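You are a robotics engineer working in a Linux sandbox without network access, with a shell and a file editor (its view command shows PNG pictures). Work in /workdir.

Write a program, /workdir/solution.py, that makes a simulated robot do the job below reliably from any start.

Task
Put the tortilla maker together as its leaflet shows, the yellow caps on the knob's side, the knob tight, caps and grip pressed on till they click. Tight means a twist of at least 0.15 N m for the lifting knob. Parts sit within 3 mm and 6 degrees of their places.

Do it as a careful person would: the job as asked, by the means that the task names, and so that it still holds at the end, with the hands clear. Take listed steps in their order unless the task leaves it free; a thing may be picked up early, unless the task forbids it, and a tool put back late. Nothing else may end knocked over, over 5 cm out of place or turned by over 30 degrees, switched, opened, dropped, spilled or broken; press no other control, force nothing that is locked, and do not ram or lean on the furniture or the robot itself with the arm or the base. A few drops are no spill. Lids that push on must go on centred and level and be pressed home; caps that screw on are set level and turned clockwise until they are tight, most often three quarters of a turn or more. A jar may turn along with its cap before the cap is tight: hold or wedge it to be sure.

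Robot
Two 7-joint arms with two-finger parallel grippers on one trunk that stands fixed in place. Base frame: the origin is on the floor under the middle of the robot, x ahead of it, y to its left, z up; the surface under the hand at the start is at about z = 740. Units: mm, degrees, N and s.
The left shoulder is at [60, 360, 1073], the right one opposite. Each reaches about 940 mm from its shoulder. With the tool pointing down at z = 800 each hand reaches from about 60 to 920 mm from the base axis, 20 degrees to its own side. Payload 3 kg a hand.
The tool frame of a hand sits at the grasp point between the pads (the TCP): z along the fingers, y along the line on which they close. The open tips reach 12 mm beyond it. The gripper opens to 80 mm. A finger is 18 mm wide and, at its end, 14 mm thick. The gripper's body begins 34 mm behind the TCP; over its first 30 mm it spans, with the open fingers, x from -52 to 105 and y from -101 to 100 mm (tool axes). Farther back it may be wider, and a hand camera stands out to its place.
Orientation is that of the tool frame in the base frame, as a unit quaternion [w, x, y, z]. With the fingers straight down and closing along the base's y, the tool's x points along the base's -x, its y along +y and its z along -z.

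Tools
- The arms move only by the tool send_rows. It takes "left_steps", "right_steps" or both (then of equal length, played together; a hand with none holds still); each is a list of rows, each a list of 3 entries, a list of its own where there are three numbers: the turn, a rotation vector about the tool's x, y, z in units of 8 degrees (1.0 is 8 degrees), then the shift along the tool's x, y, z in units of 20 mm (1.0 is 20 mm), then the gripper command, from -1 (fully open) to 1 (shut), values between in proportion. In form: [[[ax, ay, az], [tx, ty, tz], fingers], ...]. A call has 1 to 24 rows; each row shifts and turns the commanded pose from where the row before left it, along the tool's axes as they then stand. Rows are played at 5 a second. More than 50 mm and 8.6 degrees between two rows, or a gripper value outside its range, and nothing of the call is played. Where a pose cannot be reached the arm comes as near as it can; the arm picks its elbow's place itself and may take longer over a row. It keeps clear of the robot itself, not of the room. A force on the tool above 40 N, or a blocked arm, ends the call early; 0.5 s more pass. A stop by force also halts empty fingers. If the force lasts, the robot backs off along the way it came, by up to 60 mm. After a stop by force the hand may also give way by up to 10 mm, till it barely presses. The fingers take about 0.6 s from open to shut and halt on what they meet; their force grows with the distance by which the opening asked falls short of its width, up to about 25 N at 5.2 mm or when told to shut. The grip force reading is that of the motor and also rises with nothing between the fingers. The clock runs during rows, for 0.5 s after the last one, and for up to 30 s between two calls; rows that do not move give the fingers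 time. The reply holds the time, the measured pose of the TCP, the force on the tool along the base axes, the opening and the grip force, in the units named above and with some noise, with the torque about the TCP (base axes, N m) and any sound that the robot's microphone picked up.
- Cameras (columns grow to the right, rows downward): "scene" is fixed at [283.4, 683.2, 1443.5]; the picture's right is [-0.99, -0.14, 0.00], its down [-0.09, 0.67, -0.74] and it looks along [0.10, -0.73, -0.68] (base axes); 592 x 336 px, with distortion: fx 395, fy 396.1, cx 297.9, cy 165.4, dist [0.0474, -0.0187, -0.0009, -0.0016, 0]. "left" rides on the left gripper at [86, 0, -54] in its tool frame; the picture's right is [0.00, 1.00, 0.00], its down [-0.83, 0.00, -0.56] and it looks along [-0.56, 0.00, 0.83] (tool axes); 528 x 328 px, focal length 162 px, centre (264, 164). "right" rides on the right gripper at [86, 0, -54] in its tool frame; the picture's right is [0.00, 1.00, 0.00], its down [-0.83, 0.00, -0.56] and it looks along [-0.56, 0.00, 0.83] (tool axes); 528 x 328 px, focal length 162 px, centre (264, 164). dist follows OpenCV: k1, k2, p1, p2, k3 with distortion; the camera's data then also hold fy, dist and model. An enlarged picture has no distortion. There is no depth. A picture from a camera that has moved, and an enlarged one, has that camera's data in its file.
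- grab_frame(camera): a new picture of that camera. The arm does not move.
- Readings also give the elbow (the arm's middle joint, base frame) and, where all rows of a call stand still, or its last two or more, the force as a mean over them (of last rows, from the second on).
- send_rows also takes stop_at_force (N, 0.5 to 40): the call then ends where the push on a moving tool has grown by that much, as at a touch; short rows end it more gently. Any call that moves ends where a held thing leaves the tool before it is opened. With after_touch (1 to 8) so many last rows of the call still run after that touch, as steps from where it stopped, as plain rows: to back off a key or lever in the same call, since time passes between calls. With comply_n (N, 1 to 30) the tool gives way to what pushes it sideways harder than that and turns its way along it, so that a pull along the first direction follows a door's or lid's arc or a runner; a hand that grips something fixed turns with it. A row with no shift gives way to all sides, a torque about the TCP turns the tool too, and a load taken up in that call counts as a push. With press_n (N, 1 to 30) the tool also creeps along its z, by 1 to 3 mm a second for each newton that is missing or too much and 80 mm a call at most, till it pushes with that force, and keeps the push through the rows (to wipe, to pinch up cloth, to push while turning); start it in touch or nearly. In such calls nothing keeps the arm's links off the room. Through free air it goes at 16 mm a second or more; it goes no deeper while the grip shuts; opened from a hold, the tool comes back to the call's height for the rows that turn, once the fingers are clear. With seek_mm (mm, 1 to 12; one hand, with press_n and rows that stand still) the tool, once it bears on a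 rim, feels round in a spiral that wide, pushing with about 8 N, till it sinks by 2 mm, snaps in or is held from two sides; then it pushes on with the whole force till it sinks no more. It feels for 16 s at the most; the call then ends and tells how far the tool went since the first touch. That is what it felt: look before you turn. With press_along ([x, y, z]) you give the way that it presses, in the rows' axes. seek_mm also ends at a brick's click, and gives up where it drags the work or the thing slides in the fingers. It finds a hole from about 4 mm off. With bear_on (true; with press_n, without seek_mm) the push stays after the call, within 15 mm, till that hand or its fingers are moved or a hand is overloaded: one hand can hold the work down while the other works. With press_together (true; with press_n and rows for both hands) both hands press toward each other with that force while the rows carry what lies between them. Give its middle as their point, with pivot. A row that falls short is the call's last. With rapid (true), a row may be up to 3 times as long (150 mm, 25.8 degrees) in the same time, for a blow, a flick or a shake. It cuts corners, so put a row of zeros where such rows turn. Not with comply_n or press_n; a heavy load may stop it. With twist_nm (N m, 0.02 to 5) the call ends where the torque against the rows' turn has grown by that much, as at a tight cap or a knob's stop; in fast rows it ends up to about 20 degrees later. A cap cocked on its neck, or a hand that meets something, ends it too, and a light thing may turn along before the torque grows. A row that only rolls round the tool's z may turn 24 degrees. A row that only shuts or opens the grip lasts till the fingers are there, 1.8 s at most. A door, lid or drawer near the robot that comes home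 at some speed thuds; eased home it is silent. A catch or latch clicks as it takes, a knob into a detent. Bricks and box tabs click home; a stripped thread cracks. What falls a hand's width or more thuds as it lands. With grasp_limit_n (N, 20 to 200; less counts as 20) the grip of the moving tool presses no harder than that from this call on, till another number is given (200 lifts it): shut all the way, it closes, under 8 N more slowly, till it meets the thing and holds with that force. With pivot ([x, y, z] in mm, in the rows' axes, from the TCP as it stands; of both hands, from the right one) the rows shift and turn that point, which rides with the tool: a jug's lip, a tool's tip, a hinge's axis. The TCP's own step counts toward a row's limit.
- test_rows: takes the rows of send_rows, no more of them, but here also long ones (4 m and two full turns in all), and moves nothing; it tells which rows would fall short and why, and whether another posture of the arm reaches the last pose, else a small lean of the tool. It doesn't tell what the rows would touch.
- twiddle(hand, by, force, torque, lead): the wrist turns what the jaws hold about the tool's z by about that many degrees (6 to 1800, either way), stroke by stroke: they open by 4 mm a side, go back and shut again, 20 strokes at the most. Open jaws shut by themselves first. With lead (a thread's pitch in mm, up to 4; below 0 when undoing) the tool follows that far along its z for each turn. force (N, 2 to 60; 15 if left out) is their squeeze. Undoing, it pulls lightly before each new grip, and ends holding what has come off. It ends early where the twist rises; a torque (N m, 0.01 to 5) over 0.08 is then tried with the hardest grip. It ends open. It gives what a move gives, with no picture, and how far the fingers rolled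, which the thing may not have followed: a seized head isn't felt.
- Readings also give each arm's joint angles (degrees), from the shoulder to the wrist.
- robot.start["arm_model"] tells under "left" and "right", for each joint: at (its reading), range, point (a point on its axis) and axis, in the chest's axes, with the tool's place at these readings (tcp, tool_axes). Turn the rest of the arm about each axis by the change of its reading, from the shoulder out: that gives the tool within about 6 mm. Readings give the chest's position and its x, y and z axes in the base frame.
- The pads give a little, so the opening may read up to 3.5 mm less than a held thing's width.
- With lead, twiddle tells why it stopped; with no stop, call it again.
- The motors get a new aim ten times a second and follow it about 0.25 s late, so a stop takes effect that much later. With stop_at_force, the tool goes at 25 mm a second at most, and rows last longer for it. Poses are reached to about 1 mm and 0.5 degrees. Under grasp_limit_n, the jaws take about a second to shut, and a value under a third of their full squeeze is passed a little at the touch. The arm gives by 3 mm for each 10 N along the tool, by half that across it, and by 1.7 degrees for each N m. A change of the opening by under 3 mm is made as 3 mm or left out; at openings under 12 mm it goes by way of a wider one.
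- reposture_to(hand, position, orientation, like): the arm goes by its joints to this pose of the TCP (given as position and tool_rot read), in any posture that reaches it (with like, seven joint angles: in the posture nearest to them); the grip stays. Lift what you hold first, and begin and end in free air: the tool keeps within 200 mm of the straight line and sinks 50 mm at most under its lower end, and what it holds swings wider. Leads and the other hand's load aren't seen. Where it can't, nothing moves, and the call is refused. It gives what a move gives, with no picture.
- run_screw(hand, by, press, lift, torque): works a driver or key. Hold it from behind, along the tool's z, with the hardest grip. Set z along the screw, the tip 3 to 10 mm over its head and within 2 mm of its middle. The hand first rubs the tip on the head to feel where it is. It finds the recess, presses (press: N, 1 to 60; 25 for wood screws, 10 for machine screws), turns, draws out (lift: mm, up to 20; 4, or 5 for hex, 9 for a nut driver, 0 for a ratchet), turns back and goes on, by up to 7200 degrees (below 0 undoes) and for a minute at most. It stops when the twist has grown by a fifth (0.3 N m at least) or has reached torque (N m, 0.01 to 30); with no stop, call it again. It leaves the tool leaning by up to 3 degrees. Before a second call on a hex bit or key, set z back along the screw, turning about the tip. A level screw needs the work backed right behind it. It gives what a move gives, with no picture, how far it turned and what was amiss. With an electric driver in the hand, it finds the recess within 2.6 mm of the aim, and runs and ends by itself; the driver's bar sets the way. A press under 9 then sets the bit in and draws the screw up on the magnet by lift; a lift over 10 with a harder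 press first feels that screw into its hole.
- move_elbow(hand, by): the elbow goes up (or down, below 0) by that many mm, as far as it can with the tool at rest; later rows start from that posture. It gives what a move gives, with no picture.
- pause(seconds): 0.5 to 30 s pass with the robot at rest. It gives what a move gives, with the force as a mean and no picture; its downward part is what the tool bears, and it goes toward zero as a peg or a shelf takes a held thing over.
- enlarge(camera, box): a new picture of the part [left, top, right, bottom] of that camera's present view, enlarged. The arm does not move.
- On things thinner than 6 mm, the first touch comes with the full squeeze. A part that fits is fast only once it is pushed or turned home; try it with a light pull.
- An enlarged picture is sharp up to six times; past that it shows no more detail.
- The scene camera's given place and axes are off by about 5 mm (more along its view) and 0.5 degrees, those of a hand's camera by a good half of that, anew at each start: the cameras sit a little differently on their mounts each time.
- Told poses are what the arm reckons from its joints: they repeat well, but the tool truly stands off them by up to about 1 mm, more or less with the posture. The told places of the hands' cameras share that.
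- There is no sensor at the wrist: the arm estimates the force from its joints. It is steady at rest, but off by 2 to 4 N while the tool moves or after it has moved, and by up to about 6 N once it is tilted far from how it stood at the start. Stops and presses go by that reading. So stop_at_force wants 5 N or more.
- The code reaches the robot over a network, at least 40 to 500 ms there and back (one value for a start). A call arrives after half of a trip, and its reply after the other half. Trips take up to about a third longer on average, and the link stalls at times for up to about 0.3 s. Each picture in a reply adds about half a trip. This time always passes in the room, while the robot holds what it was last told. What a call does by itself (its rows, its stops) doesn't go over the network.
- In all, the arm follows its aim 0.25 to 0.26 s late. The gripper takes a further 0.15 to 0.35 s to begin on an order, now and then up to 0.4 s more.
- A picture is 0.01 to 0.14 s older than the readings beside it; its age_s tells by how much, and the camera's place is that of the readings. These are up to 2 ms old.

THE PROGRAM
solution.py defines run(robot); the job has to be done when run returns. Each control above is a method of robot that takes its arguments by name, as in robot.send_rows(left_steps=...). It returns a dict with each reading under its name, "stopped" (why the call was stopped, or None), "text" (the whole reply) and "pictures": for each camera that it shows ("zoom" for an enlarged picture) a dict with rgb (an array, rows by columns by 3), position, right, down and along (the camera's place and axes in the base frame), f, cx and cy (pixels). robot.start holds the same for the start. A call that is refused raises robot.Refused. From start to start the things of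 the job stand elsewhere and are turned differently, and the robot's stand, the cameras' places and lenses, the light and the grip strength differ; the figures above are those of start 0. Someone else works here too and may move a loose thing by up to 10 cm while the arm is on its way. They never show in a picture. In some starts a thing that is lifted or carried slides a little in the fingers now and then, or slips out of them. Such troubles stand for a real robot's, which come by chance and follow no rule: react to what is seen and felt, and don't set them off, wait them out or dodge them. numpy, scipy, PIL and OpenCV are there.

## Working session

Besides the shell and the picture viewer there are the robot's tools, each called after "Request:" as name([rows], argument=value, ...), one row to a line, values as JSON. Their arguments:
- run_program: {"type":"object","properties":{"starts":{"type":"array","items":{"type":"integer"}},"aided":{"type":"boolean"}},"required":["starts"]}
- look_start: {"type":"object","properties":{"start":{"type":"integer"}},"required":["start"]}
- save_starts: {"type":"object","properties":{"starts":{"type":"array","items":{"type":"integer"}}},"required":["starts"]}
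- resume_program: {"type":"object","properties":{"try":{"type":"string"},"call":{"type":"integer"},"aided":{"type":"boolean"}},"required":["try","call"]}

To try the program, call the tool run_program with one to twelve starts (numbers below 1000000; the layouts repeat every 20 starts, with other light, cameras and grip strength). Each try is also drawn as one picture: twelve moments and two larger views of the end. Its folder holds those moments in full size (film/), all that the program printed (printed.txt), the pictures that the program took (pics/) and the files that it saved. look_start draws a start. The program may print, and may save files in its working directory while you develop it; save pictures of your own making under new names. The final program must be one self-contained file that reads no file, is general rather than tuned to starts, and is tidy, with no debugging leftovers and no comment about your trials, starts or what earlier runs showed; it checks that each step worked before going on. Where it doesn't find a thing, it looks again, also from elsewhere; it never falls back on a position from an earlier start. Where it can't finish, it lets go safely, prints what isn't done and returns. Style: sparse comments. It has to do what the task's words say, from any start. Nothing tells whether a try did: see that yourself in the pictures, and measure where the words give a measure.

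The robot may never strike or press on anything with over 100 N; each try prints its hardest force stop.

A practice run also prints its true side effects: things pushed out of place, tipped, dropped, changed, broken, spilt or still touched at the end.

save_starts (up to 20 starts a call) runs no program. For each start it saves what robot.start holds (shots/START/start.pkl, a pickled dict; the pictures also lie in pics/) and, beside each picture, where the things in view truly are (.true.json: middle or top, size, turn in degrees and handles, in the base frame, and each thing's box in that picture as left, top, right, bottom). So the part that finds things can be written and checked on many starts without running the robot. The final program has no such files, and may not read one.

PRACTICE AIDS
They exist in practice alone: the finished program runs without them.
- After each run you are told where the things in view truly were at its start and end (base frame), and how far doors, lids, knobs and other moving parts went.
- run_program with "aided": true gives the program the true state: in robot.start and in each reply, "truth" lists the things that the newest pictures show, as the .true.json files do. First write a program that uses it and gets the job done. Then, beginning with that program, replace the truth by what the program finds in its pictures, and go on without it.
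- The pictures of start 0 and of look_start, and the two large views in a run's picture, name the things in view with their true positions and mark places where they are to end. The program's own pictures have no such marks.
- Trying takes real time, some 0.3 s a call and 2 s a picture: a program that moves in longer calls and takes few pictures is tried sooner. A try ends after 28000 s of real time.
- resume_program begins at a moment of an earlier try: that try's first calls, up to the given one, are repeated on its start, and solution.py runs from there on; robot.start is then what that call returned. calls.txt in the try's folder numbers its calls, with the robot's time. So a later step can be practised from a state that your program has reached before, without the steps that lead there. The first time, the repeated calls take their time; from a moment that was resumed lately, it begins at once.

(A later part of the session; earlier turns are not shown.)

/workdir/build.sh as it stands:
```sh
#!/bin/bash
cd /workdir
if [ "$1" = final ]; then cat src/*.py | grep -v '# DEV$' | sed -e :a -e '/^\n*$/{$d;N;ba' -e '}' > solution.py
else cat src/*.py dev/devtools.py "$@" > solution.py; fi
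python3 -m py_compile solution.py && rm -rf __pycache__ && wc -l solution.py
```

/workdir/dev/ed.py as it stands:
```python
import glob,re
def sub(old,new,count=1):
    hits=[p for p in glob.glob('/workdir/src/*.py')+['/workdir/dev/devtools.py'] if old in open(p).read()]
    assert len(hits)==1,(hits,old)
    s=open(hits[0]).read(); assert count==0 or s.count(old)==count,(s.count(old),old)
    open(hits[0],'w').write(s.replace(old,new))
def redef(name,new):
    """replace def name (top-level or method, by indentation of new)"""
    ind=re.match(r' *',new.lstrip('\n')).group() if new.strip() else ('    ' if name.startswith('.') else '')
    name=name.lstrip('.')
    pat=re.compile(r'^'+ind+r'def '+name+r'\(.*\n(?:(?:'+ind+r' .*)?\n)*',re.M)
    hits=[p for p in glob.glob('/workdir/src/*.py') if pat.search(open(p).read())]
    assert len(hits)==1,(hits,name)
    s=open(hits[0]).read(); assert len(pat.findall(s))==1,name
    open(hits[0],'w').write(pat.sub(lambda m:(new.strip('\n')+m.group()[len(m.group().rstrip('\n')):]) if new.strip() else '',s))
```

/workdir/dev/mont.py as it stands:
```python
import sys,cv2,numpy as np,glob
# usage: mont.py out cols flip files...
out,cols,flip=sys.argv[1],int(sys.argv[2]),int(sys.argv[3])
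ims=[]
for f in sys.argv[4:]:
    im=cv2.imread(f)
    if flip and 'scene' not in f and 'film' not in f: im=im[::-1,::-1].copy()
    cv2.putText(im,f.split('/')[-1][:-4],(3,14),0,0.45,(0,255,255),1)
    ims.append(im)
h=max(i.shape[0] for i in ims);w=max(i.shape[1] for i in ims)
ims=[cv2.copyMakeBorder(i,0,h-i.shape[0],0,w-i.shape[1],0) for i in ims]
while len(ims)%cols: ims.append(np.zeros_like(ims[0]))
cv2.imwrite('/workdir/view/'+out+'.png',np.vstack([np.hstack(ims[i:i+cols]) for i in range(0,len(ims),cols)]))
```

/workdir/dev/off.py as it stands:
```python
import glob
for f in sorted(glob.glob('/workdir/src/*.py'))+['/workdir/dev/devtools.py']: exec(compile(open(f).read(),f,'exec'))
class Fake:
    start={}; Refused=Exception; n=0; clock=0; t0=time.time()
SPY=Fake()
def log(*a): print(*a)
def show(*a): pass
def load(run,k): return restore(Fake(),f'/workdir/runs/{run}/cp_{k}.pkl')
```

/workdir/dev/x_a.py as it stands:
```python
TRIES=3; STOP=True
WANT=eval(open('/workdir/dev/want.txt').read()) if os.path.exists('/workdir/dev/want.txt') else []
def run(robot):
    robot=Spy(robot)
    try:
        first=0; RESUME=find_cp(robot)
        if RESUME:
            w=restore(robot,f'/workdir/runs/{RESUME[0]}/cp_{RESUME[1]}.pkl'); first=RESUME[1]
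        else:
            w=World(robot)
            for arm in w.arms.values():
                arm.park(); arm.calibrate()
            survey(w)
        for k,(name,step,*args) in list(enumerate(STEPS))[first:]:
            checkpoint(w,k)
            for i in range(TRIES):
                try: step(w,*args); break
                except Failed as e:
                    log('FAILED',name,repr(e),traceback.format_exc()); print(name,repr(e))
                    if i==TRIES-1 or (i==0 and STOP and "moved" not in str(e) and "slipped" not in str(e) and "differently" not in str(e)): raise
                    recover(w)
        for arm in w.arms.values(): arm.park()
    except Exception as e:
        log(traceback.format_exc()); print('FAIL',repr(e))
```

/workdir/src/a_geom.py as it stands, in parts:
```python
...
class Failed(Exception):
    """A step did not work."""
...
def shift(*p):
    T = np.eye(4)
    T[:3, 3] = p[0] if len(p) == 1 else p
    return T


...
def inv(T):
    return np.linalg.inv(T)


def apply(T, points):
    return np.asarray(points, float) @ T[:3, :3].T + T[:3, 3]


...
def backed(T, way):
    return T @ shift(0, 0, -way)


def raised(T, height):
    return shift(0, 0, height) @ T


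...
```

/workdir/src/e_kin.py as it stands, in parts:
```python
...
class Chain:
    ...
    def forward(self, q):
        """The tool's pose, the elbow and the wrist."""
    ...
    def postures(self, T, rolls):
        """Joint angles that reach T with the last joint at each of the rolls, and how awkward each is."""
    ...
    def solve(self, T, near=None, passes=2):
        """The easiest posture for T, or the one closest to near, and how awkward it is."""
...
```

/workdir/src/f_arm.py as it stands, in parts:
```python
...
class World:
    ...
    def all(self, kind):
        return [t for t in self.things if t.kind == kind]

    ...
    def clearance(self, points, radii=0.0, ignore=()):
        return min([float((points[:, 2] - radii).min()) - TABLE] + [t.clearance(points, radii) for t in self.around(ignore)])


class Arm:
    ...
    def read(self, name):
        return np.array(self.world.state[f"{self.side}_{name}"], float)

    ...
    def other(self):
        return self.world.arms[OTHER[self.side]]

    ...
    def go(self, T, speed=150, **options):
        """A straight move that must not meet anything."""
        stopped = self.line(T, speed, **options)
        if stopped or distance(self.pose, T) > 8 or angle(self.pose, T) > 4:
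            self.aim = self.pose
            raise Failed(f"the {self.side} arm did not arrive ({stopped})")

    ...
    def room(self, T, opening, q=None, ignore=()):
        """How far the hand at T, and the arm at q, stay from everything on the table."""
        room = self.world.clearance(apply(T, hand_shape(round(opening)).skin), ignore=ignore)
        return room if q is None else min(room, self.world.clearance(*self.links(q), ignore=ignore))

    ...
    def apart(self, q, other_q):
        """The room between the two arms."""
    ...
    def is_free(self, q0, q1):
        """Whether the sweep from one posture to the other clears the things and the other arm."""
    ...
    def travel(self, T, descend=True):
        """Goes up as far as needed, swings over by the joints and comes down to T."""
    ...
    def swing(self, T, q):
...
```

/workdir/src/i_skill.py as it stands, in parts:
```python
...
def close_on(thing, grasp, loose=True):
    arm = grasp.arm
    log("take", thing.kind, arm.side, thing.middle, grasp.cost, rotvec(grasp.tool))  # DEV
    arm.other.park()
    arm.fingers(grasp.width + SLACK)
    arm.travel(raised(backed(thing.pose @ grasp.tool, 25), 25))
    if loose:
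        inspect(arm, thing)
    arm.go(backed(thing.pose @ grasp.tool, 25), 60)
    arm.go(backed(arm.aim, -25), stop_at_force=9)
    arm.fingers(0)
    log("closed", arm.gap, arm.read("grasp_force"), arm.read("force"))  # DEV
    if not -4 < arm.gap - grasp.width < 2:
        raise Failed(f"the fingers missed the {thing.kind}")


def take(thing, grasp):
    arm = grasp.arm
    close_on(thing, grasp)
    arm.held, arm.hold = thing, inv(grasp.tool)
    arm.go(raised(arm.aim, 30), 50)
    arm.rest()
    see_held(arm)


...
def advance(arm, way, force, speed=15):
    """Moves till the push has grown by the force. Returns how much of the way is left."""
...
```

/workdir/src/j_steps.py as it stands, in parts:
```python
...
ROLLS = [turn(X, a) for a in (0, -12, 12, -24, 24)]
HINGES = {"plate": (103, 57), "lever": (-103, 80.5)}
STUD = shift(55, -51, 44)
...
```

```bash
cd /workdir/dev; python3 - <<'E'
from off import *
w=load('018_start13',10); a=w.arms['right']
w.state['left_joint angles']=[-1.4, -37.9, -0.3, 158.7, -0.2, 59.4, -1.5]; w.state['right_finger_gap']=16.5
now=np.array([23.3, 15.5, -7.5, 152.9, 10.5, 12.2, 91.8])
here=shift(457.1,-264.2,789.4); here[:3,:3]=Rotation.from_quat([0.683, 0.731, -0.001,-0.003]).as_matrix()
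q1=np.array([83.6,33.5,-42.8,116.1,37.6,54.4,103.55])
for dz in (79.5,80,80.5):
  q0=a.chain.solve(raised(here,dz),now)[0]; print(q0,a.is_free(q0,q1),[round(a.chain.forward(q)[0][2,3]) for q in np.linspace(q0,q1,7)])
q,c=a.chain.postures(raised(here,80),np.arange(-166,166,2.)); print(np.c_[q,c])
E
```

```text
[ 20.02   0.15  -6.48 154.63   0.56  25.51  99.15] False [869, 859, 849, 842, 839, 841, 849]
[ 29.16   0.07 -15.62 154.63   0.56  25.6   99.15] False [869, 861, 853, 847, 845, 845, 849]
[104.28   7.16 -87.77 154.2   16.6   26.77  87.7 ] True [870, 889, 900, 901, 892, 874, 849]
[[107.58  47.78 -86.41 148.74  67.26  53.61  54.     3.72]
 [-72.43 -47.79  93.6  148.74  67.26  53.61  54.     3.99]
 [107.27  42.65 -85.96 149.21  63.56  49.36  56.     3.38]
 [-72.74 -42.66  94.04 149.21  63.56  49.36  56.     3.67]
 [106.96  38.35 -85.63 149.66  60.11  45.89  58.     3.09]
 [-73.04 -38.36  94.37 149.66  60.11  45.89  58.     3.41]
 [106.67  34.66 -85.39 150.1   56.82  42.99  60.     2.85]
 [-73.34 -34.66  94.61 150.1   56.82  42.99  60.     3.19]
 [106.38  31.42 -85.23 150.52  53.66  40.53  62.     2.65]
 [-73.63 -31.42  94.78 150.52  53.66  40.53  62.     3.  ]
 [106.11  28.53 -85.13 150.92  50.59  38.41  64.     2.47]
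 [-73.9  -28.54  94.88 150.92  50.59  38.41  64.     2.83]
 [105.85  25.93 -85.08 151.31  47.58  36.58  66.     2.33]
 [-74.16 -25.94  94.93 151.31  47.58  36.58  66.     2.69]
 [105.6   23.57 -85.09 151.67  44.62  34.97  68.     2.2 ]
 [-74.41 -23.57  94.92 151.67  44.62  34.97  68.     2.56]
 [105.37  21.4  -85.15 152.02  41.7   33.57  70.     2.09]
 [-74.65 -21.4   94.86 152.02  41.7   33.57  70.     2.45]
 [105.14  19.39 -85.25 152.35  38.81  32.33  72.     2.  ]
 [-74.88 -19.4   94.77 152.35  38.81  32.33  72.     2.35]
 [104.92  17.52 -85.39 152.66  35.94  31.25  74.     1.92]
 [-75.09 -17.53  94.63 152.66  35.94  31.25  74.     2.26]
 [104.72  15.77 -85.56 152.95  33.09  30.29  76.     1.85]
 [-75.3  -15.78  94.46 152.95  33.09  30.29  76.     2.18]
 [104.52  14.12 -85.77 153.22  30.25  29.44  78.     1.79]
 [-75.5  -14.13  94.25 153.22  30.25  29.44  78.     2.1 ]
 [104.32  12.56 -86.   153.46  27.43  28.71  80.     1.74]
 [-75.7  -12.57  94.02 153.46  27.43  28.71  80.     2.04]
 [104.13  11.07 -86.26 153.69  24.61  28.06  82.     1.7 ]
 [-75.89 -11.08  93.77 153.69  24.61  28.06  82.     1.98]
 [103.95   9.64 -86.54 153.89  21.8   27.51  84.     1.67]
 [-76.09  -9.65  93.5  153.89  21.8   27.51  84.     1.93]
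 [103.75   8.27 -86.82 154.06  18.99  27.03  86.     1.64]
 [-76.29  -8.27  93.22 154.06  18.99  27.03  86.     1.88]
 [103.54   6.94 -87.1  154.22  16.18  26.63  88.     1.62]
 [-76.5   -6.94  92.94 154.22  16.18  26.63  88.     1.84]
 [103.3    5.65 -87.37 154.35  13.38  26.29  90.     1.61]
 [-76.75  -5.65  92.68 154.35  13.38  26.29  90.     1.8 ]
 [103.01   4.38 -87.59 154.45  10.57  26.03  92.     1.6 ]
 [-77.06  -4.39  92.48 154.45  10.57  26.03  92.     1.78]
 [102.57   3.14 -87.67 154.54   7.77  25.83  94.     1.59]
 [-77.53  -3.15  92.43 154.54   7.77  25.83  94.     1.76]
 [101.73   1.92 -87.35 154.59   4.97  25.69  96.     1.59]
 [-78.43  -1.93  92.8  154.59   4.97  25.69  96.     1.79]
 [ 98.39   0.71 -84.55 154.62   2.17  25.61  98.     1.56]
 [-82.04  -0.72  95.88 154.62   2.17  25.61  98.     1.98]
 [-68.63   0.5   81.95 154.63  -0.63  25.6  100.     1.6 ]
 [110.76  -0.5  -97.44 154.63  -0.63  25.6  100.     2.17]
 [-74.34   1.71  87.13 154.61  -3.43  25.64 102.     1.96]
 [105.48  -1.71 -92.69 154.61  -3.43  25.64 102.     2.17]
 [-75.41   2.92  87.67 154.57  -6.23  25.74 104.     2.22]
 [104.48  -2.93 -92.23 154.57  -6.23  25.74 104.     2.39]
 [-75.92   4.15  87.65 154.5   -9.03  25.91 106.     2.52]
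 [104.01  -4.16 -92.28 154.5   -9.03  25.91 106.     2.69]
 [-76.25   5.4   87.46 154.41 -11.84  26.14 108.     2.86]
 [103.7   -5.41 -92.48 154.41 -11.84  26.14 108.     3.04]
 [-76.5    6.68  87.2  154.29 -14.64  26.43 110.     3.26]
 [103.45  -6.68 -92.75 154.29 -14.64  26.43 110.     3.46]
 [-76.72   7.98  86.92 154.15 -17.44  26.79 112.     3.71]
 [103.24  -7.99 -93.04 154.15 -17.44  26.79 112.     3.94]]
```

```bash
cd /workdir/dev && python3 - <<'E'
from ed import *
redef('.is_free','''    def is_free(self, q0, q1):
        """Whether the way from one posture to the other, by the joints or straight, clears everything."""
        count = int(np.abs(q1 - q0).max() / 2.5) + 2
        straight = np.linspace(*(self.chain.forward(q)[0][:3, 3] for q in (q0, q1)), count)
        for q, point in zip(np.linspace(q0, q1, count), straight):
            swung = self.chain.forward(q)[0]
            for T in (swung, shift(point - swung[:3, 3]) @ swung):
                if self.room(T, self.gap, q) < 14 or self.held and self.world.clearance(apply(T @ self.hold, self.held.shape.skin)) < 14:
                    return False
            if self.apart(q, self.other.read("joint angles")) < 14:
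                return False
        return True

    def route(self, T):
        """How far to go up first, the postures to swing through, and how far to come down to T."""
        goal, now = self.chain.solve(T)[0], self.read("joint angles")
        if goal is None:
            raise Failed(f"a place is out of the {self.side} arm's reach")
        lifts = (0, 25, 50, 80, 120, 170, 230)
        starts = {h: self.chain.solve(raised(self.aim, h), now)[0] if h else now for h in lifts}
        ends = {h: self.chain.solve(raised(T, h), goal)[0] for h in lifts}
        ups, downs = ([h for h, q in postures.items() if q is not None and self.is_free(q, q)] for postures in (starts, ends))
        for detour, (up, down) in itertools.product((False, True), sorted(itertools.product(ups, downs), key=sum)):
            stops = [np.r_[self.home_joints[:6], (starts[up][6] + ends[down][6]) / 2]] * detour + [ends[down]]
            if all(self.is_free(a, b) for a, b in zip([starts[up]] + stops, stops)):
                return up, stops, down
        raise Failed(f"no free way for the {self.side} arm")
''')
redef('.travel','''    def travel(self, T):
        up, stops, down = self.route(T)
        while up:
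            self.go(raised(self.aim, up))
            up, stops, down = self.route(T)
        for q in stops[:-1]:
            self.swing(self.chain.forward(q)[0], q)
        self.swing(raised(T, down), stops[-1])
        if down:
            self.go(T, 100)
''')
E
cd ..; ./build.sh dev/x_a.py
```

```text
1842 solution.py
```

Request:
resume_program(try="017_start13", call=417)

```text
start 13: the program ran to its end; ended at 650 s after 121 calls; force stops 0; side effects: none; picture: runs/019_start13/film.png
truly, at the start (base frame, mm): tortilla maker base middle [570.0, -109.0, 752.0], turned -86.0 degrees; press liner middle [672.0, -357.0, 751.0], turned -173.0 degrees; short press post middle [396.0, -201.0, 773.0], turned 90.0 degrees; short press post middle [363.0, 20.0, 773.0], turned 53.0 degrees; tall press post middle [370.0, 88.0, 785.0], turned 15.0 degrees; tall press post middle [454.0, 257.0, 785.0], turned 114.0 degrees; pressing plate middle [643.0, 108.0, 762.0], turned -90.0 degrees; press lever middle [635.0, 269.0, 751.0], turned -102.0 degrees; hinge pin middle [420.0, -311.0, 755.0], turned 4.0 degrees; hinge pin middle [460.0, -308.0, 755.0], turned 4.0 degrees; lifting knob middle [472.0, -515.0, 754.0], turned 169.0 degrees; pin cap middle [425.0, -401.0, 755.0], turned 4.0 degrees; pin cap middle [465.0, -399.0, 755.0], turned 4.0 degrees; lever grip middle [503.0, -344.0, 759.0], turned 4.0 degrees; post holder middle [430.0, 97.0, 750.0], turned -90.0 degrees; pin rest middle [464.0, -347.0, 747.0], turned -86.0 degrees
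truly, at the end (base frame, mm): tortilla maker base middle [570.0, -109.0, 752.0], turned -86.0 degrees; press liner middle [570.0, -123.0, 771.0], turned -86.0 degrees; short press post middle [674.0, -129.0, 781.0], turned 94.0 degrees; short press post middle [670.0, -76.0, 781.0], turned -86.0 degrees; tall press post middle [468.0, -143.0, 794.0], turned -86.0 degrees; tall press post middle [465.0, -90.0, 793.0], turned 94.0 degrees; pressing plate middle [584.0, -108.0, 786.0], turned -87.0 degrees; press lever middle [585.0, -111.0, 820.0], turned -86.0 degrees; hinge pin middle [672.0, -98.0, 797.0], turned -2.0 degrees; hinge pin middle [467.0, -113.0, 820.0], turned -170.0 degrees; lifting knob middle [521.0, -166.0, 798.0], turned -60.0 degrees; pin cap middle [425.0, -402.0, 755.0], turned 4.0 degrees; pin cap middle [465.0, -399.0, 755.0], turned 4.0 degrees; lever grip middle [503.0, -344.0, 759.0], turned 4.0 degrees; pin rest middle [464.0, -347.0, 747.0], turned -86.0 degrees; red tape gun middle [555.0, 467.0, 769.0], turned 5.0 degrees
the first cap Failed("the right arm did not arrive (stopped in row 1 (right hand): the force on the tool changed by as much as was asked; the commanded pose now lies on the row's line, as far along as the tool got)")
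FAIL Failed("the right arm did not arrive (stopped in row 1 (right hand): the force on the tool changed by as much as was asked; the commanded pose now lies on the row's line, as far along as the tool got)")
```

```bash
cd /workdir && grep -v -E "align lever|weak fit|^  |^$" runs/019_start13/log.txt | cut -c1-200 | tail -n +6
```

```text
[449 540s r40] check lever 0.98 [ 0.15  2.24 -0.06] [-0.17 -0.28  0.3 ]
[453 544s r43] true_up lever 0.93 [ 0.89  1.66 69.  ]
[453 544s r43] take lever left [ 587.17 -107.91  820.18] 3.57 [127.28 127.28  -0.  ]
[457 551s r49] closed 30.00 38.8 [0.2 0.2 1.1]
[468 561s r67] true_up lever 0.93 [ 1.23  0.88 69.  ]
[468 561s r67] take lever left [ 586.63 -108.34  819.6 ] 3.57 [127.28 127.28  -0.  ]
[472 568s r72] closed 30.00 39.3 [ 0.3  1.3 -0.1]
[480 576s r81] true_up lever 0.94 [ 1.56 -0.17 69.  ]
[480 576s r81] CHECKPOINT 10
[480 576s r81] take pin right [ 459.42 -308.16  753.67] 7.57 [  0. 180.   0.]
[489 592s r92] closed 16.50 38.8 [0.6 0.6 0. ]
[500 604s r109] align pin daim [-1.16 -9.49 -1.46] [ 0.04 -0.1   0.51] lag [ 0.02 -0.3  -0.23] hold [6.79 0.01 4.59] base [ 570.   -109.2   738.54] [  0.36  -0.32 -85.85]
[505 606s r113] align pin daim [0.27 0.76 0.3 ] [-0.12  0.19 -0.27] lag [0.08 0.09 0.02] hold [ 6.91 -0.    4.52] base [ 569.38 -109.01  738.83] [  0.14  -0.27 -86.12]
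[508 610s r117] feed -80 [0. 0.] head [-79.57   0.15   0.52] shoulder [-0.34  0.34] F [-2.29  0.25 -0.4 ] False base [ 0.37  0.1  -0.  ] 0.11
[510 612s r122] feed -67.30 [0. 0.] head [-67.01   0.95   0.19] shoulder [0.27 0.02] F [-1.05 -0.63 -0.3 ] False base [ 0.21 -0.15  0.  ] 0.12
[512 614s r127] feed -59 [0. 0.] head [-57.93  -0.08   0.28] shoulder [0.35 0.13] F [-0.55 -0.66  0.1 ] False base [-0.18  0.37 -0.  ] 0.05
[513 617s r134]   > send_rows stopped in row 7 (right hand): the force on the tool changed by as much as was asked;  now lies on the row's line, as far along as
[514 617s r135] feed -46.30 [0. 0.] head [-48.74  -0.28   0.28] shoulder [0.34 0.02] F [-2.    0.14 -0.1 ] True base [ 0.03  0.12 -0.  ] 0.28
[515 619s r140]   > send_rows stopped in row 4 (right hand): the force on the tool changed by as much as was asked;  now lies on the row's line, as far along as
[516 619s r141] feed -28 [0. 0.] head [-46.74   0.23   0.67] shoulder [0.48 0.41] F [-0.23  1.11 -0.9 ] True base [ 0.2  -0.46  0.  ] 0.23
[518 620s r144] feed -49.24 [ 0.2  -0.22] head [-49.95   0.79  -0.66] shoulder [ 0.26 -0.55] F [0.58 1.06 0.29] False base [-0.05  0.2  -0.  ] 0.03
[520 623s r152] feed -28 [ 0.2  -0.22] head [-28.6    1.56  -0.6 ] shoulder [ 0.92 -0.49] F [-0.31 -0.08  0.1 ] False base [-0.19 -0.72  0.  ] 0.07
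[522 625s r159] feed -15.30 [ 0.14 -0.15] head [-16.2    0.38  -0.52] shoulder [ 0.17 -0.41] F [-1.29 -1.3   1.41] False base [ 0.    0.61 -0.  ] 0.27
[524 628s r168] feed 0.50 [ 0.1  -0.11] head [-0.25  0.66 -0.23] shoulder [ 0.32 -0.26] F [-1.72 -0.28  1.4 ] False base [-0.09  0.15 -0.  ] 0.08
[530 632s r174] check pin 0.96 [-0.27  0.   -0.63] [ 0.68 -0.35 -0.04]
[530 632s r174] CHECKPOINT 11
[530 632s r177] take cap right [ 424.79 -400.89  753.65] 6.78 [-180.    0.    0.]
[538 650s r189]   > send_rows stopped in row 1 (right hand): the force on the tool changed by as much as was asked;  now lies on the row's line, as far along as
[538 650s r189] FAILED the first cap Failed("the right arm did not arrive (stopped in row 1 (right hand): the force on the tool changed by as much as was asked; the commanded pose now lies on the row'
<run_path>.Failed: the right arm did not arrive (stopped in row 1 (right hand): the force on the tool changed by as much as was asked; the commanded pose now lies on the row's line, as far along as th
[538 650s r189] Traceback (most recent call last):
<run_path>.Failed: the right arm did not arrive (stopped in row 1 (right hand): the force on the tool changed by as much as was asked; the commanded pose now lies on the row's line, as far along as th
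```

```bash
cd /workdir && cat > dev/rw.sh <<'E'
#!/bin/bash
# rw.sh run from to side
awk -v a=$2 -v b=$3 '/^#[0-9]+ /{n=substr($1,2)+0; p=(n>=a&&n<=b)} p' /workdir/runs/$1/raw.txt | grep -v enlarge | grep -E "^#|^($4)_(pos|joint|force|finger)|stopp|sound|click" | sed 's/_joint angles//; s/_position//; s/left_//; s/right_//' | cut -c1-70| tr '\n' ' ' | sed 's/#/\n#/g'; echo
E
chmod +x dev/rw.sh; dev/rw.sh 019_start13 531 540 right; ls runs/019_start13/fit_053*
```

```text
#531 send_rows {} right: [468.7, -68.8, 922.3] force: [-0.4, -1.0, 1.8] finger_gap: 26.5 right: [96.7, 21.4, -64.4, 127.3, 29.4, 57.6, 99.5] 
#532 reposture_to {'hand': 'right', 'position': [425.01512221024007, - right: [425.1, -405.3, 836.1] force: [-1.5, 1.0, 0.5] finger_gap: 26.5 right: [7.4, 1.4, -14.1, 161.7, 2.1, 17.2, -102.1] 
#533 send_rows {} right: [425.5, -405.3, 811.5] force: [-1.2, 1.7, 1.7] finger_gap: 26.5 right: [6.7, 7.1, -11.9, 160.9, 8.0, 12.6, -106.3] 
#534 send_rows {} right: [425.4, -405.1, 811.7] force: [-1.1, 1.5, 1.6] finger_gap: 26.5 right: [6.8, 7.0, -12.0, 160.9, 7.9, 12.6, -106.2] 
#537 send_rows {} right: [425.7, -404.3, 786.6] force: [0.0, -0.1, 1.3] finger_gap: 26.5 right: [5.1, 12.8, -9.0, 160.0, 10.3, 7.5, -107.8] 
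#538 send_rows {'stop_at_force': 9} right: [425.5, -404.5, 763.6] force: [0.5, 0.7, 0.8] finger_gap: 26.5 right: [1.2, 17.9, -4.6, 158.6, 12.6, 3.5, -109.6] stopped in row 1 (right hand): the force on the tool changed by as muc 
runs/019_start13/fit_0530_032_base.jpg
runs/019_start13/fit_0530_033_pin.jpg
runs/019_start13/fit_0536_034_cap.jpg
runs/019_start13/fit_0536_035_cap.jpg
```

```bash
cd /workdir && ls runs/019_start13/pics | tail -6; python3 dev/mont.py a 2 1 $(ls runs/019_start13/pics/*zoom.png | tail -2)
```

```text
581_zoom.json
581_zoom.png
586_zoom.json
586_zoom.png
587_zoom.json
587_zoom.png
```

View /workdir/view/a.png

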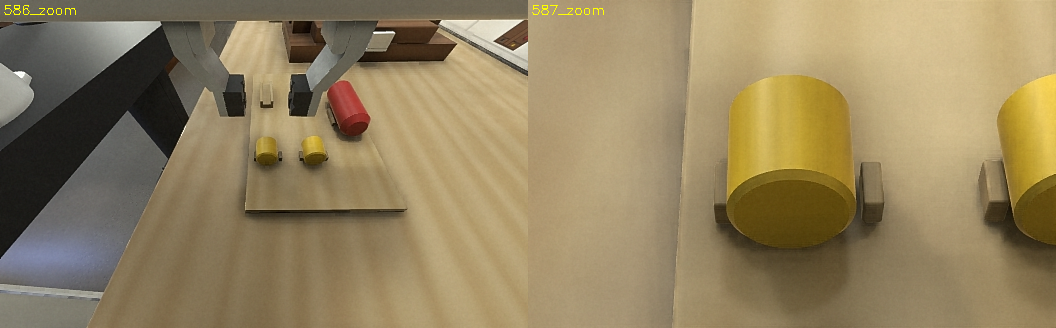

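```bash
cd /workdir/dev && python3 - <<'E'
from ed import *
sub('''    arm.go(backed(arm.aim, -25), stop_at_force=9)
''','''    left = advance(arm, 25 * arm.aim[:3, 2], 9, 25)
    if left > 1.2 and advance(arm, left * arm.aim[:3, 2], 9, 8) > 3:
        raise Failed(f"the fingers meet something beside the {thing.kind}")
''')
sub("arm.held, arm.hold = thing, inv(grasp.tool)","arm.held, arm.hold = thing, inv(arm.aim) @ thing.pose")
sub("(-103, 80.5)","(-103, 80)")
E
cd ..; ./build.sh dev/x_a.py;  echo "[('019_start13',11),('012_start9',8),('012_start4',7)]" > dev/want.txt; python3 -c "
import pickle;print(pickle.load(open('shots/0/start.pkl','rb'))['arm_model']['right']['range'])"
```

```text
1844 solution.py
[[-164.0, 164.0], [-99.0, 99.0], [-164.0, 164.0], [6.0, 174.0], [-164.0, 164.0], [-33.0, 179.0], [-209.0, 119.0]]
```

Request:
resume_program(try="019_start13", call=530)

```text
start 13: the program ran to its end; ended at 696 s after 52 calls; force stops 0; side effects: none; picture: runs/020_start13/film.png
truly, at the start (base frame, mm): tortilla maker base middle [570.0, -109.0, 752.0], turned -86.0 degrees; press liner middle [672.0, -357.0, 751.0], turned -173.0 degrees; short press post middle [396.0, -201.0, 773.0], turned 90.0 degrees; short press post middle [363.0, 20.0, 773.0], turned 53.0 degrees; tall press post middle [370.0, 88.0, 785.0], turned 15.0 degrees; tall press post middle [454.0, 257.0, 785.0], turned 114.0 degrees; pressing plate middle [643.0, 108.0, 762.0], turned -90.0 degrees; press lever middle [635.0, 269.0, 751.0], turned -102.0 degrees; hinge pin middle [420.0, -311.0, 755.0], turned 4.0 degrees; hinge pin middle [460.0, -308.0, 755.0], turned 4.0 degrees; lifting knob middle [472.0, -515.0, 754.0], turned 169.0 degrees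; pin cap middle [425.0, -401.0, 755.0], turned 4.0 degrees; pin cap middle [465.0, -399.0, 755.0], turned 4.0 degrees; lever grip middle [503.0, -344.0, 759.0], turned 4.0 degrees; post holder middle [430.0, 97.0, 750.0], turned -90.0 degrees; pin rest middle [464.0, -347.0, 747.0], turned -86.0 degrees
truly, at the end (base frame, mm): tortilla maker base middle [570.0, -109.0, 752.0], turned -86.0 degrees; press liner middle [570.0, -123.0, 771.0], turned -86.0 degrees; short press post middle [674.0, -128.0, 781.0], turned 93.0 degrees; short press post middle [670.0, -76.0, 781.0], turned -85.0 degrees; tall press post middle [468.0, -143.0, 793.0], turned -86.0 degrees; tall press post middle [465.0, -90.0, 793.0], turned 94.0 degrees; pressing plate middle [585.0, -108.0, 786.0], turned -87.0 degrees; press lever middle [586.0, -110.0, 820.0], turned -86.0 degrees; hinge pin middle [672.0, -98.0, 797.0], turned 2.0 degrees; hinge pin middle [467.0, -113.0, 820.0], turned -172.0 degrees; lifting knob middle [522.0, -166.0, 798.0], turned -60.0 degrees; pin cap middle [676.0, -148.0, 797.0], turned 9.0 degrees; pin cap middle [465.0, -398.0, 755.0], turned -180.0 degrees; lever grip middle [503.0, -344.0, 759.0], turned 5.0 degrees; tortilla maker leaflet middle [874.0, -38.0, 873.0], turned -86.0 degrees; post holder middle [430.0, 97.0, 750.0], turned -90.0 degrees
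the first cap Failed('no free way for the left arm')
FAIL Failed('no free way for the left arm')
```

```bash
cd /workdir && grep -v -E "align lever|weak fit|^  |^$" runs/020_start13/log.txt | cut -c1-200 | tail -n 70
```

```text
[530 0s r0] CHECKPOINT 11
[530 0s r3] take cap right [ 424.79 -400.89  753.65] 6.78 [-180.    0.    0.]
[538 650s r15]   > send_rows stopped in row 5 (right hand): the force on the tool changed by as much as was asked;  now lies on the row's line, as far along as
[538 650s r15] advance [  0.03  -0.34 -25.  ] moved [ -0.2   0.3 -23.9] left 1.11 [0.9 0.7 1.3] True
[539 651s r17] closed 17.00 39.3 [1.  1.8 0.4]
[547 660s r31] REFUSED reposture_to it found no way there; nothing moved
[557 671s r50] align cap daim [-0.   10.13 -0.01] [ 0.03 -0.03  0.25] lag [-0.19 -0.04  0.02] hold [-11.99  -0.07   9.37] base [ 570.04 -109.59  739.81] [ -0.21  -0.19 -86.11]
[562 674s r59] align cap daim [ 0.85  1.34 -1.5 ] [0.01 0.4  0.28] lag [0.32 0.43 0.13] hold [-12.11  -0.07   9.5 ] base [ 570.09 -108.65  738.94] [ -0.5    0.14 -85.82]
[567 676s r63] align cap daim [ 0.25 -0.27 -0.18] [0.03 0.15 0.08] lag [ 0.47 -0.02  0.23] hold [-12.11  -0.07   9.44] base [ 570.07 -109.04  739.14] [ -0.58   0.28 -85.74]
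[569 682s r79]   > send_rows stopped in row 14 (right hand): the force on the tool changed by as much as was asked;  now lies on the row's line, as far along a
[569 682s r79] advance [-1.59 24.95 -0.12] moved [-1.8 17.3  0.7] left 7.62 [ 0.  -1.7 -0.2] True
[570 683s r83] push [ 677.1 -156.5  805.1] [-0.2 -2.8  1.4] [669.1 -37.7 805.8] [ 0.   2.  -1.3]
[571 684s r87] push [ 677.4 -155.1  805. ] [-0.8 -3.4 -0.3] [669.1 -39.6 806. ] [-0.4  1.3 -0.5]
[572 685s r91] push [ 676.7 -153.6  805. ] [-0.1 -3.3 -0.9] [669.3 -40.  805.7] [-0.2  4.   0. ]
[573 686s r95] push [ 676.7 -153.1  805. ] [-2.9 -6.8  1. ] [669.5 -40.1 805.6] [-1.2  5.4  0.6]
[574 687s r99] push [ 676.6 -153.2  805. ] [-3.4 -9.1  1.3] [669.8 -40.2 805.4] [-1.4 10.2  0.7]
[575 688s r103] push [ 676.4 -153.3  805. ] [ -3.  -11.    1.8] [670.5 -40.1 805.2] [-2.6 12.   1.1]
[576 689s r107] push [ 676.7 -153.2  805. ] [ -3.9 -15.4   2.7] [670.7 -40.1 805.2] [-3.  15.1  1.5]
[577 690s r112] push [ 676.5 -153.2  805. ] [ -3.3 -16.    1.6] [671.1 -40.2 805. ] [-3.6 17.6  2.3]
[582 696s r125] FAILED the first cap Failed('no free way for the left arm') Traceback (most recent call last):
<run_path>.Failed: no free way for the left arm
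[582 696s r125] Traceback (most recent call last):
<run_path>.Failed: no free way for the left arm
```

```bash
cd /workdir && ls runs/020_start13/film runs/020_start13/fit_056*; dev/rw.sh 020_start13 544 552 "left|right" | cut -c1-330;  dev/rw.sh 020_start13 577 582 "left|right"; python3 dev/mont.py b 2 0 runs/020_start13/film/{10,11}_*.png; python3 dev/mont.py a 1 0 view/b.png runs/020_start13/fit_0567*base.jpg
```

```text
runs/020_start13/fit_0562_010_cap.jpg
runs/020_start13/fit_0562_011_cap.jpg
runs/020_start13/fit_0562_012_base.jpg
runs/020_start13/fit_0567_013_cap.jpg
runs/020_start13/fit_0567_014_cap.jpg
runs/020_start13/fit_0567_015_base.jpg

runs/020_start13/film:
00_505s.png
01_532s.png
02_532s.png
03_560s.png
04_590s.png
05_590s.png
06_623s.png
07_623s.png
08_657s.png
09_692s.png
10_692s.png
11_696s.png

#544 reposture_to {'hand': 'right', 'position': [677.7851310702355, -1 left: [390.2, 370.0, 1040.4] force: [-0.3, 0.6, 1.2] finger_gap: 38.0 left: [-1.2, -38.0, -0.5, 158.8, -0.4, 59.3, -1.4] right: [678.0, -186.3, 832.0] force: [-0.4, -0.6, 1.9] finger_gap: 17.0 right: [16.4, 34.8, -0.6, 106.2, -0.2, 39.0, -77.6] 
#545 send_rows {} left: [390.2, 369.8, 1040.4] force: [-0.3, 0.6, 1.2] finger_gap: 38.0 left: [-1.1, -38.0, -0.5, 158.8, -0.4, 59.3, -1.4] right: [677.7, -186.7, 806.3] force: [-0.5, 0.5, 1.7] finger_gap: 17.0 right: [16.2, 37.7, -0.5, 105.7, -0.3, 36.6, -77.5] 
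#546 send_rows {} left: [390.3, 369.8, 1040.3] force: [-0.2, 0.6, 1.2] finger_gap: 0.0 left: [-1.1, -38.0, -0.5, 158.8, -0.4, 59.3, -1.4] right: [677.8, -186.7, 806.5] force: [-0.6, 0.4, 1.3] finger_gap: 17.0 right: [16.2, 37.7, -0.5, 105.7, -0.3, 36.7, -77.5] 
#548 send_rows {} left: [667.3, -29.5, 855.9] force: [0.1, 0.1, -0.3] finger_gap: 0.0 left: [22.7, 45.9, 12.7, 83.3, -11.4, 52.1, -47.7] right: [677.6, -186.6, 806.6] force: [0.5, 0.1, 1.9] finger_gap: 17.0 right: [16.2, 37.7, -0.5, 105.7, -0.3, 36.7, -77.5] 
#549 send_rows {} left: [666.6, -29.8, 805.3] force: [1.3, -0.3, 0.2] finger_gap: 0.0 left: [19.9, 51.6, 16.3, 82.3, -16.9, 48.5, -44.8] right: [677.6, -186.5, 806.6] force: [-0.3, -0.2, 2.2] finger_gap: 17.0 right: [16.2, 37.7, -0.5, 105.7, -0.3, 36.6, -77.4] 
#550 send_rows {} left: [667.6, -29.6, 805.2] force: [0.2, 0.8, -0.2] finger_gap: 0.0 left: [19.9, 51.7, 16.3, 82.1, -16.8, 48.7, -44.9] right: [677.6, -186.6, 806.5] force: [-0.3, -0.2, 2.1] finger_gap: 17.0 right: [16.2, 37.7, -0.5, 105.7, -0.3, 36.7, -77.4] 

#577 send_rows {} left: [671.1, -40.2, 805.0] force: [-3.6, 17.6, 2.3] finger_gap: 0.0 left: [0.0, 66.0, 49.1, 75.8, -52.2, 61.8, -29.3] right: [676.5, -153.2, 805.0] force: [-3.3, -16.0, 1.6] finger_gap: 17.0 right: [-3.4, 42.6, 23.8, 101.8, -24.9, 41.6, -60.1] 
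#578 send_rows {} left: [670.6, -40.1, 805.0] force: [-0.8, 8.2, 0.2] finger_gap: 0.0 left: [-0.3, 65.8, 49.1, 76.4, -52.2, 61.3, -29.3] right: [676.7, -153.2, 805.0] force: [-1.2, -10.1, 0.7] finger_gap: 17.0 right: [-3.5, 42.5, 23.9, 102.0, -24.8, 41.3, -60.3] 
#579 send_rows {} left: [668.5, -34.4, 805.2] force: [-0.1, -0.9, 0.1] finger_gap: 0.0 left: [-1.4, 65.0, 49.2, 78.3, -52.1, 60.4, -29.3] right: [676.5, -150.3, 805.2] force: [-0.2, -4.2, 1.4] finger_gap: 17.0 right: [-3.4, 42.6, 24.0, 101.9, -24.8, 41.2, -60.3] 
#580 send_rows {} left: [668.4, -34.1, 805.4] force: [0.4, -1.0, 0.1] finger_gap: 0.0 left: [-1.5, 64.9, 49.2, 78.4, -52.1, 60.4, -29.3] right: [676.5, -150.1, 805.1] force: [-0.1, -2.4, 0.7] finger_gap: 26.0 right: [-3.4, 42.6, 24.0, 101.9, -24.8, 41.2, -60.3] 
#581 send_rows {} left: [668.5, -34.1, 805.3] force: [0.5, -0.8, 0.1] finger_gap: 0.0 left: [-1.5, 64.9, 49.2, 78.4, -52.1, 60.4, -29.3] right: [677.1, -150.7, 829.4] force: [-0.4, -0.2, 0.9] finger_gap: 26.0 right: [-4.3, 40.0, 25.1, 102.4, -23.5, 43.3, -61.0] 
#582 send_rows {} left: [668.4, -34.1, 805.4] force: [0.4, -0.7, 0.2] finger_gap: 0.0 left: [-1.5, 64.9, 49.2, 78.4, -52.1, 60.4, -29.3] right: [676.9, -150.0, 855.0] force: [0.5, -1.0, 0.4] finger_gap: 26.0 right: [-5.0, 37.3, 26.3, 102.8, -22.1, 45.5, -61.8] 
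```

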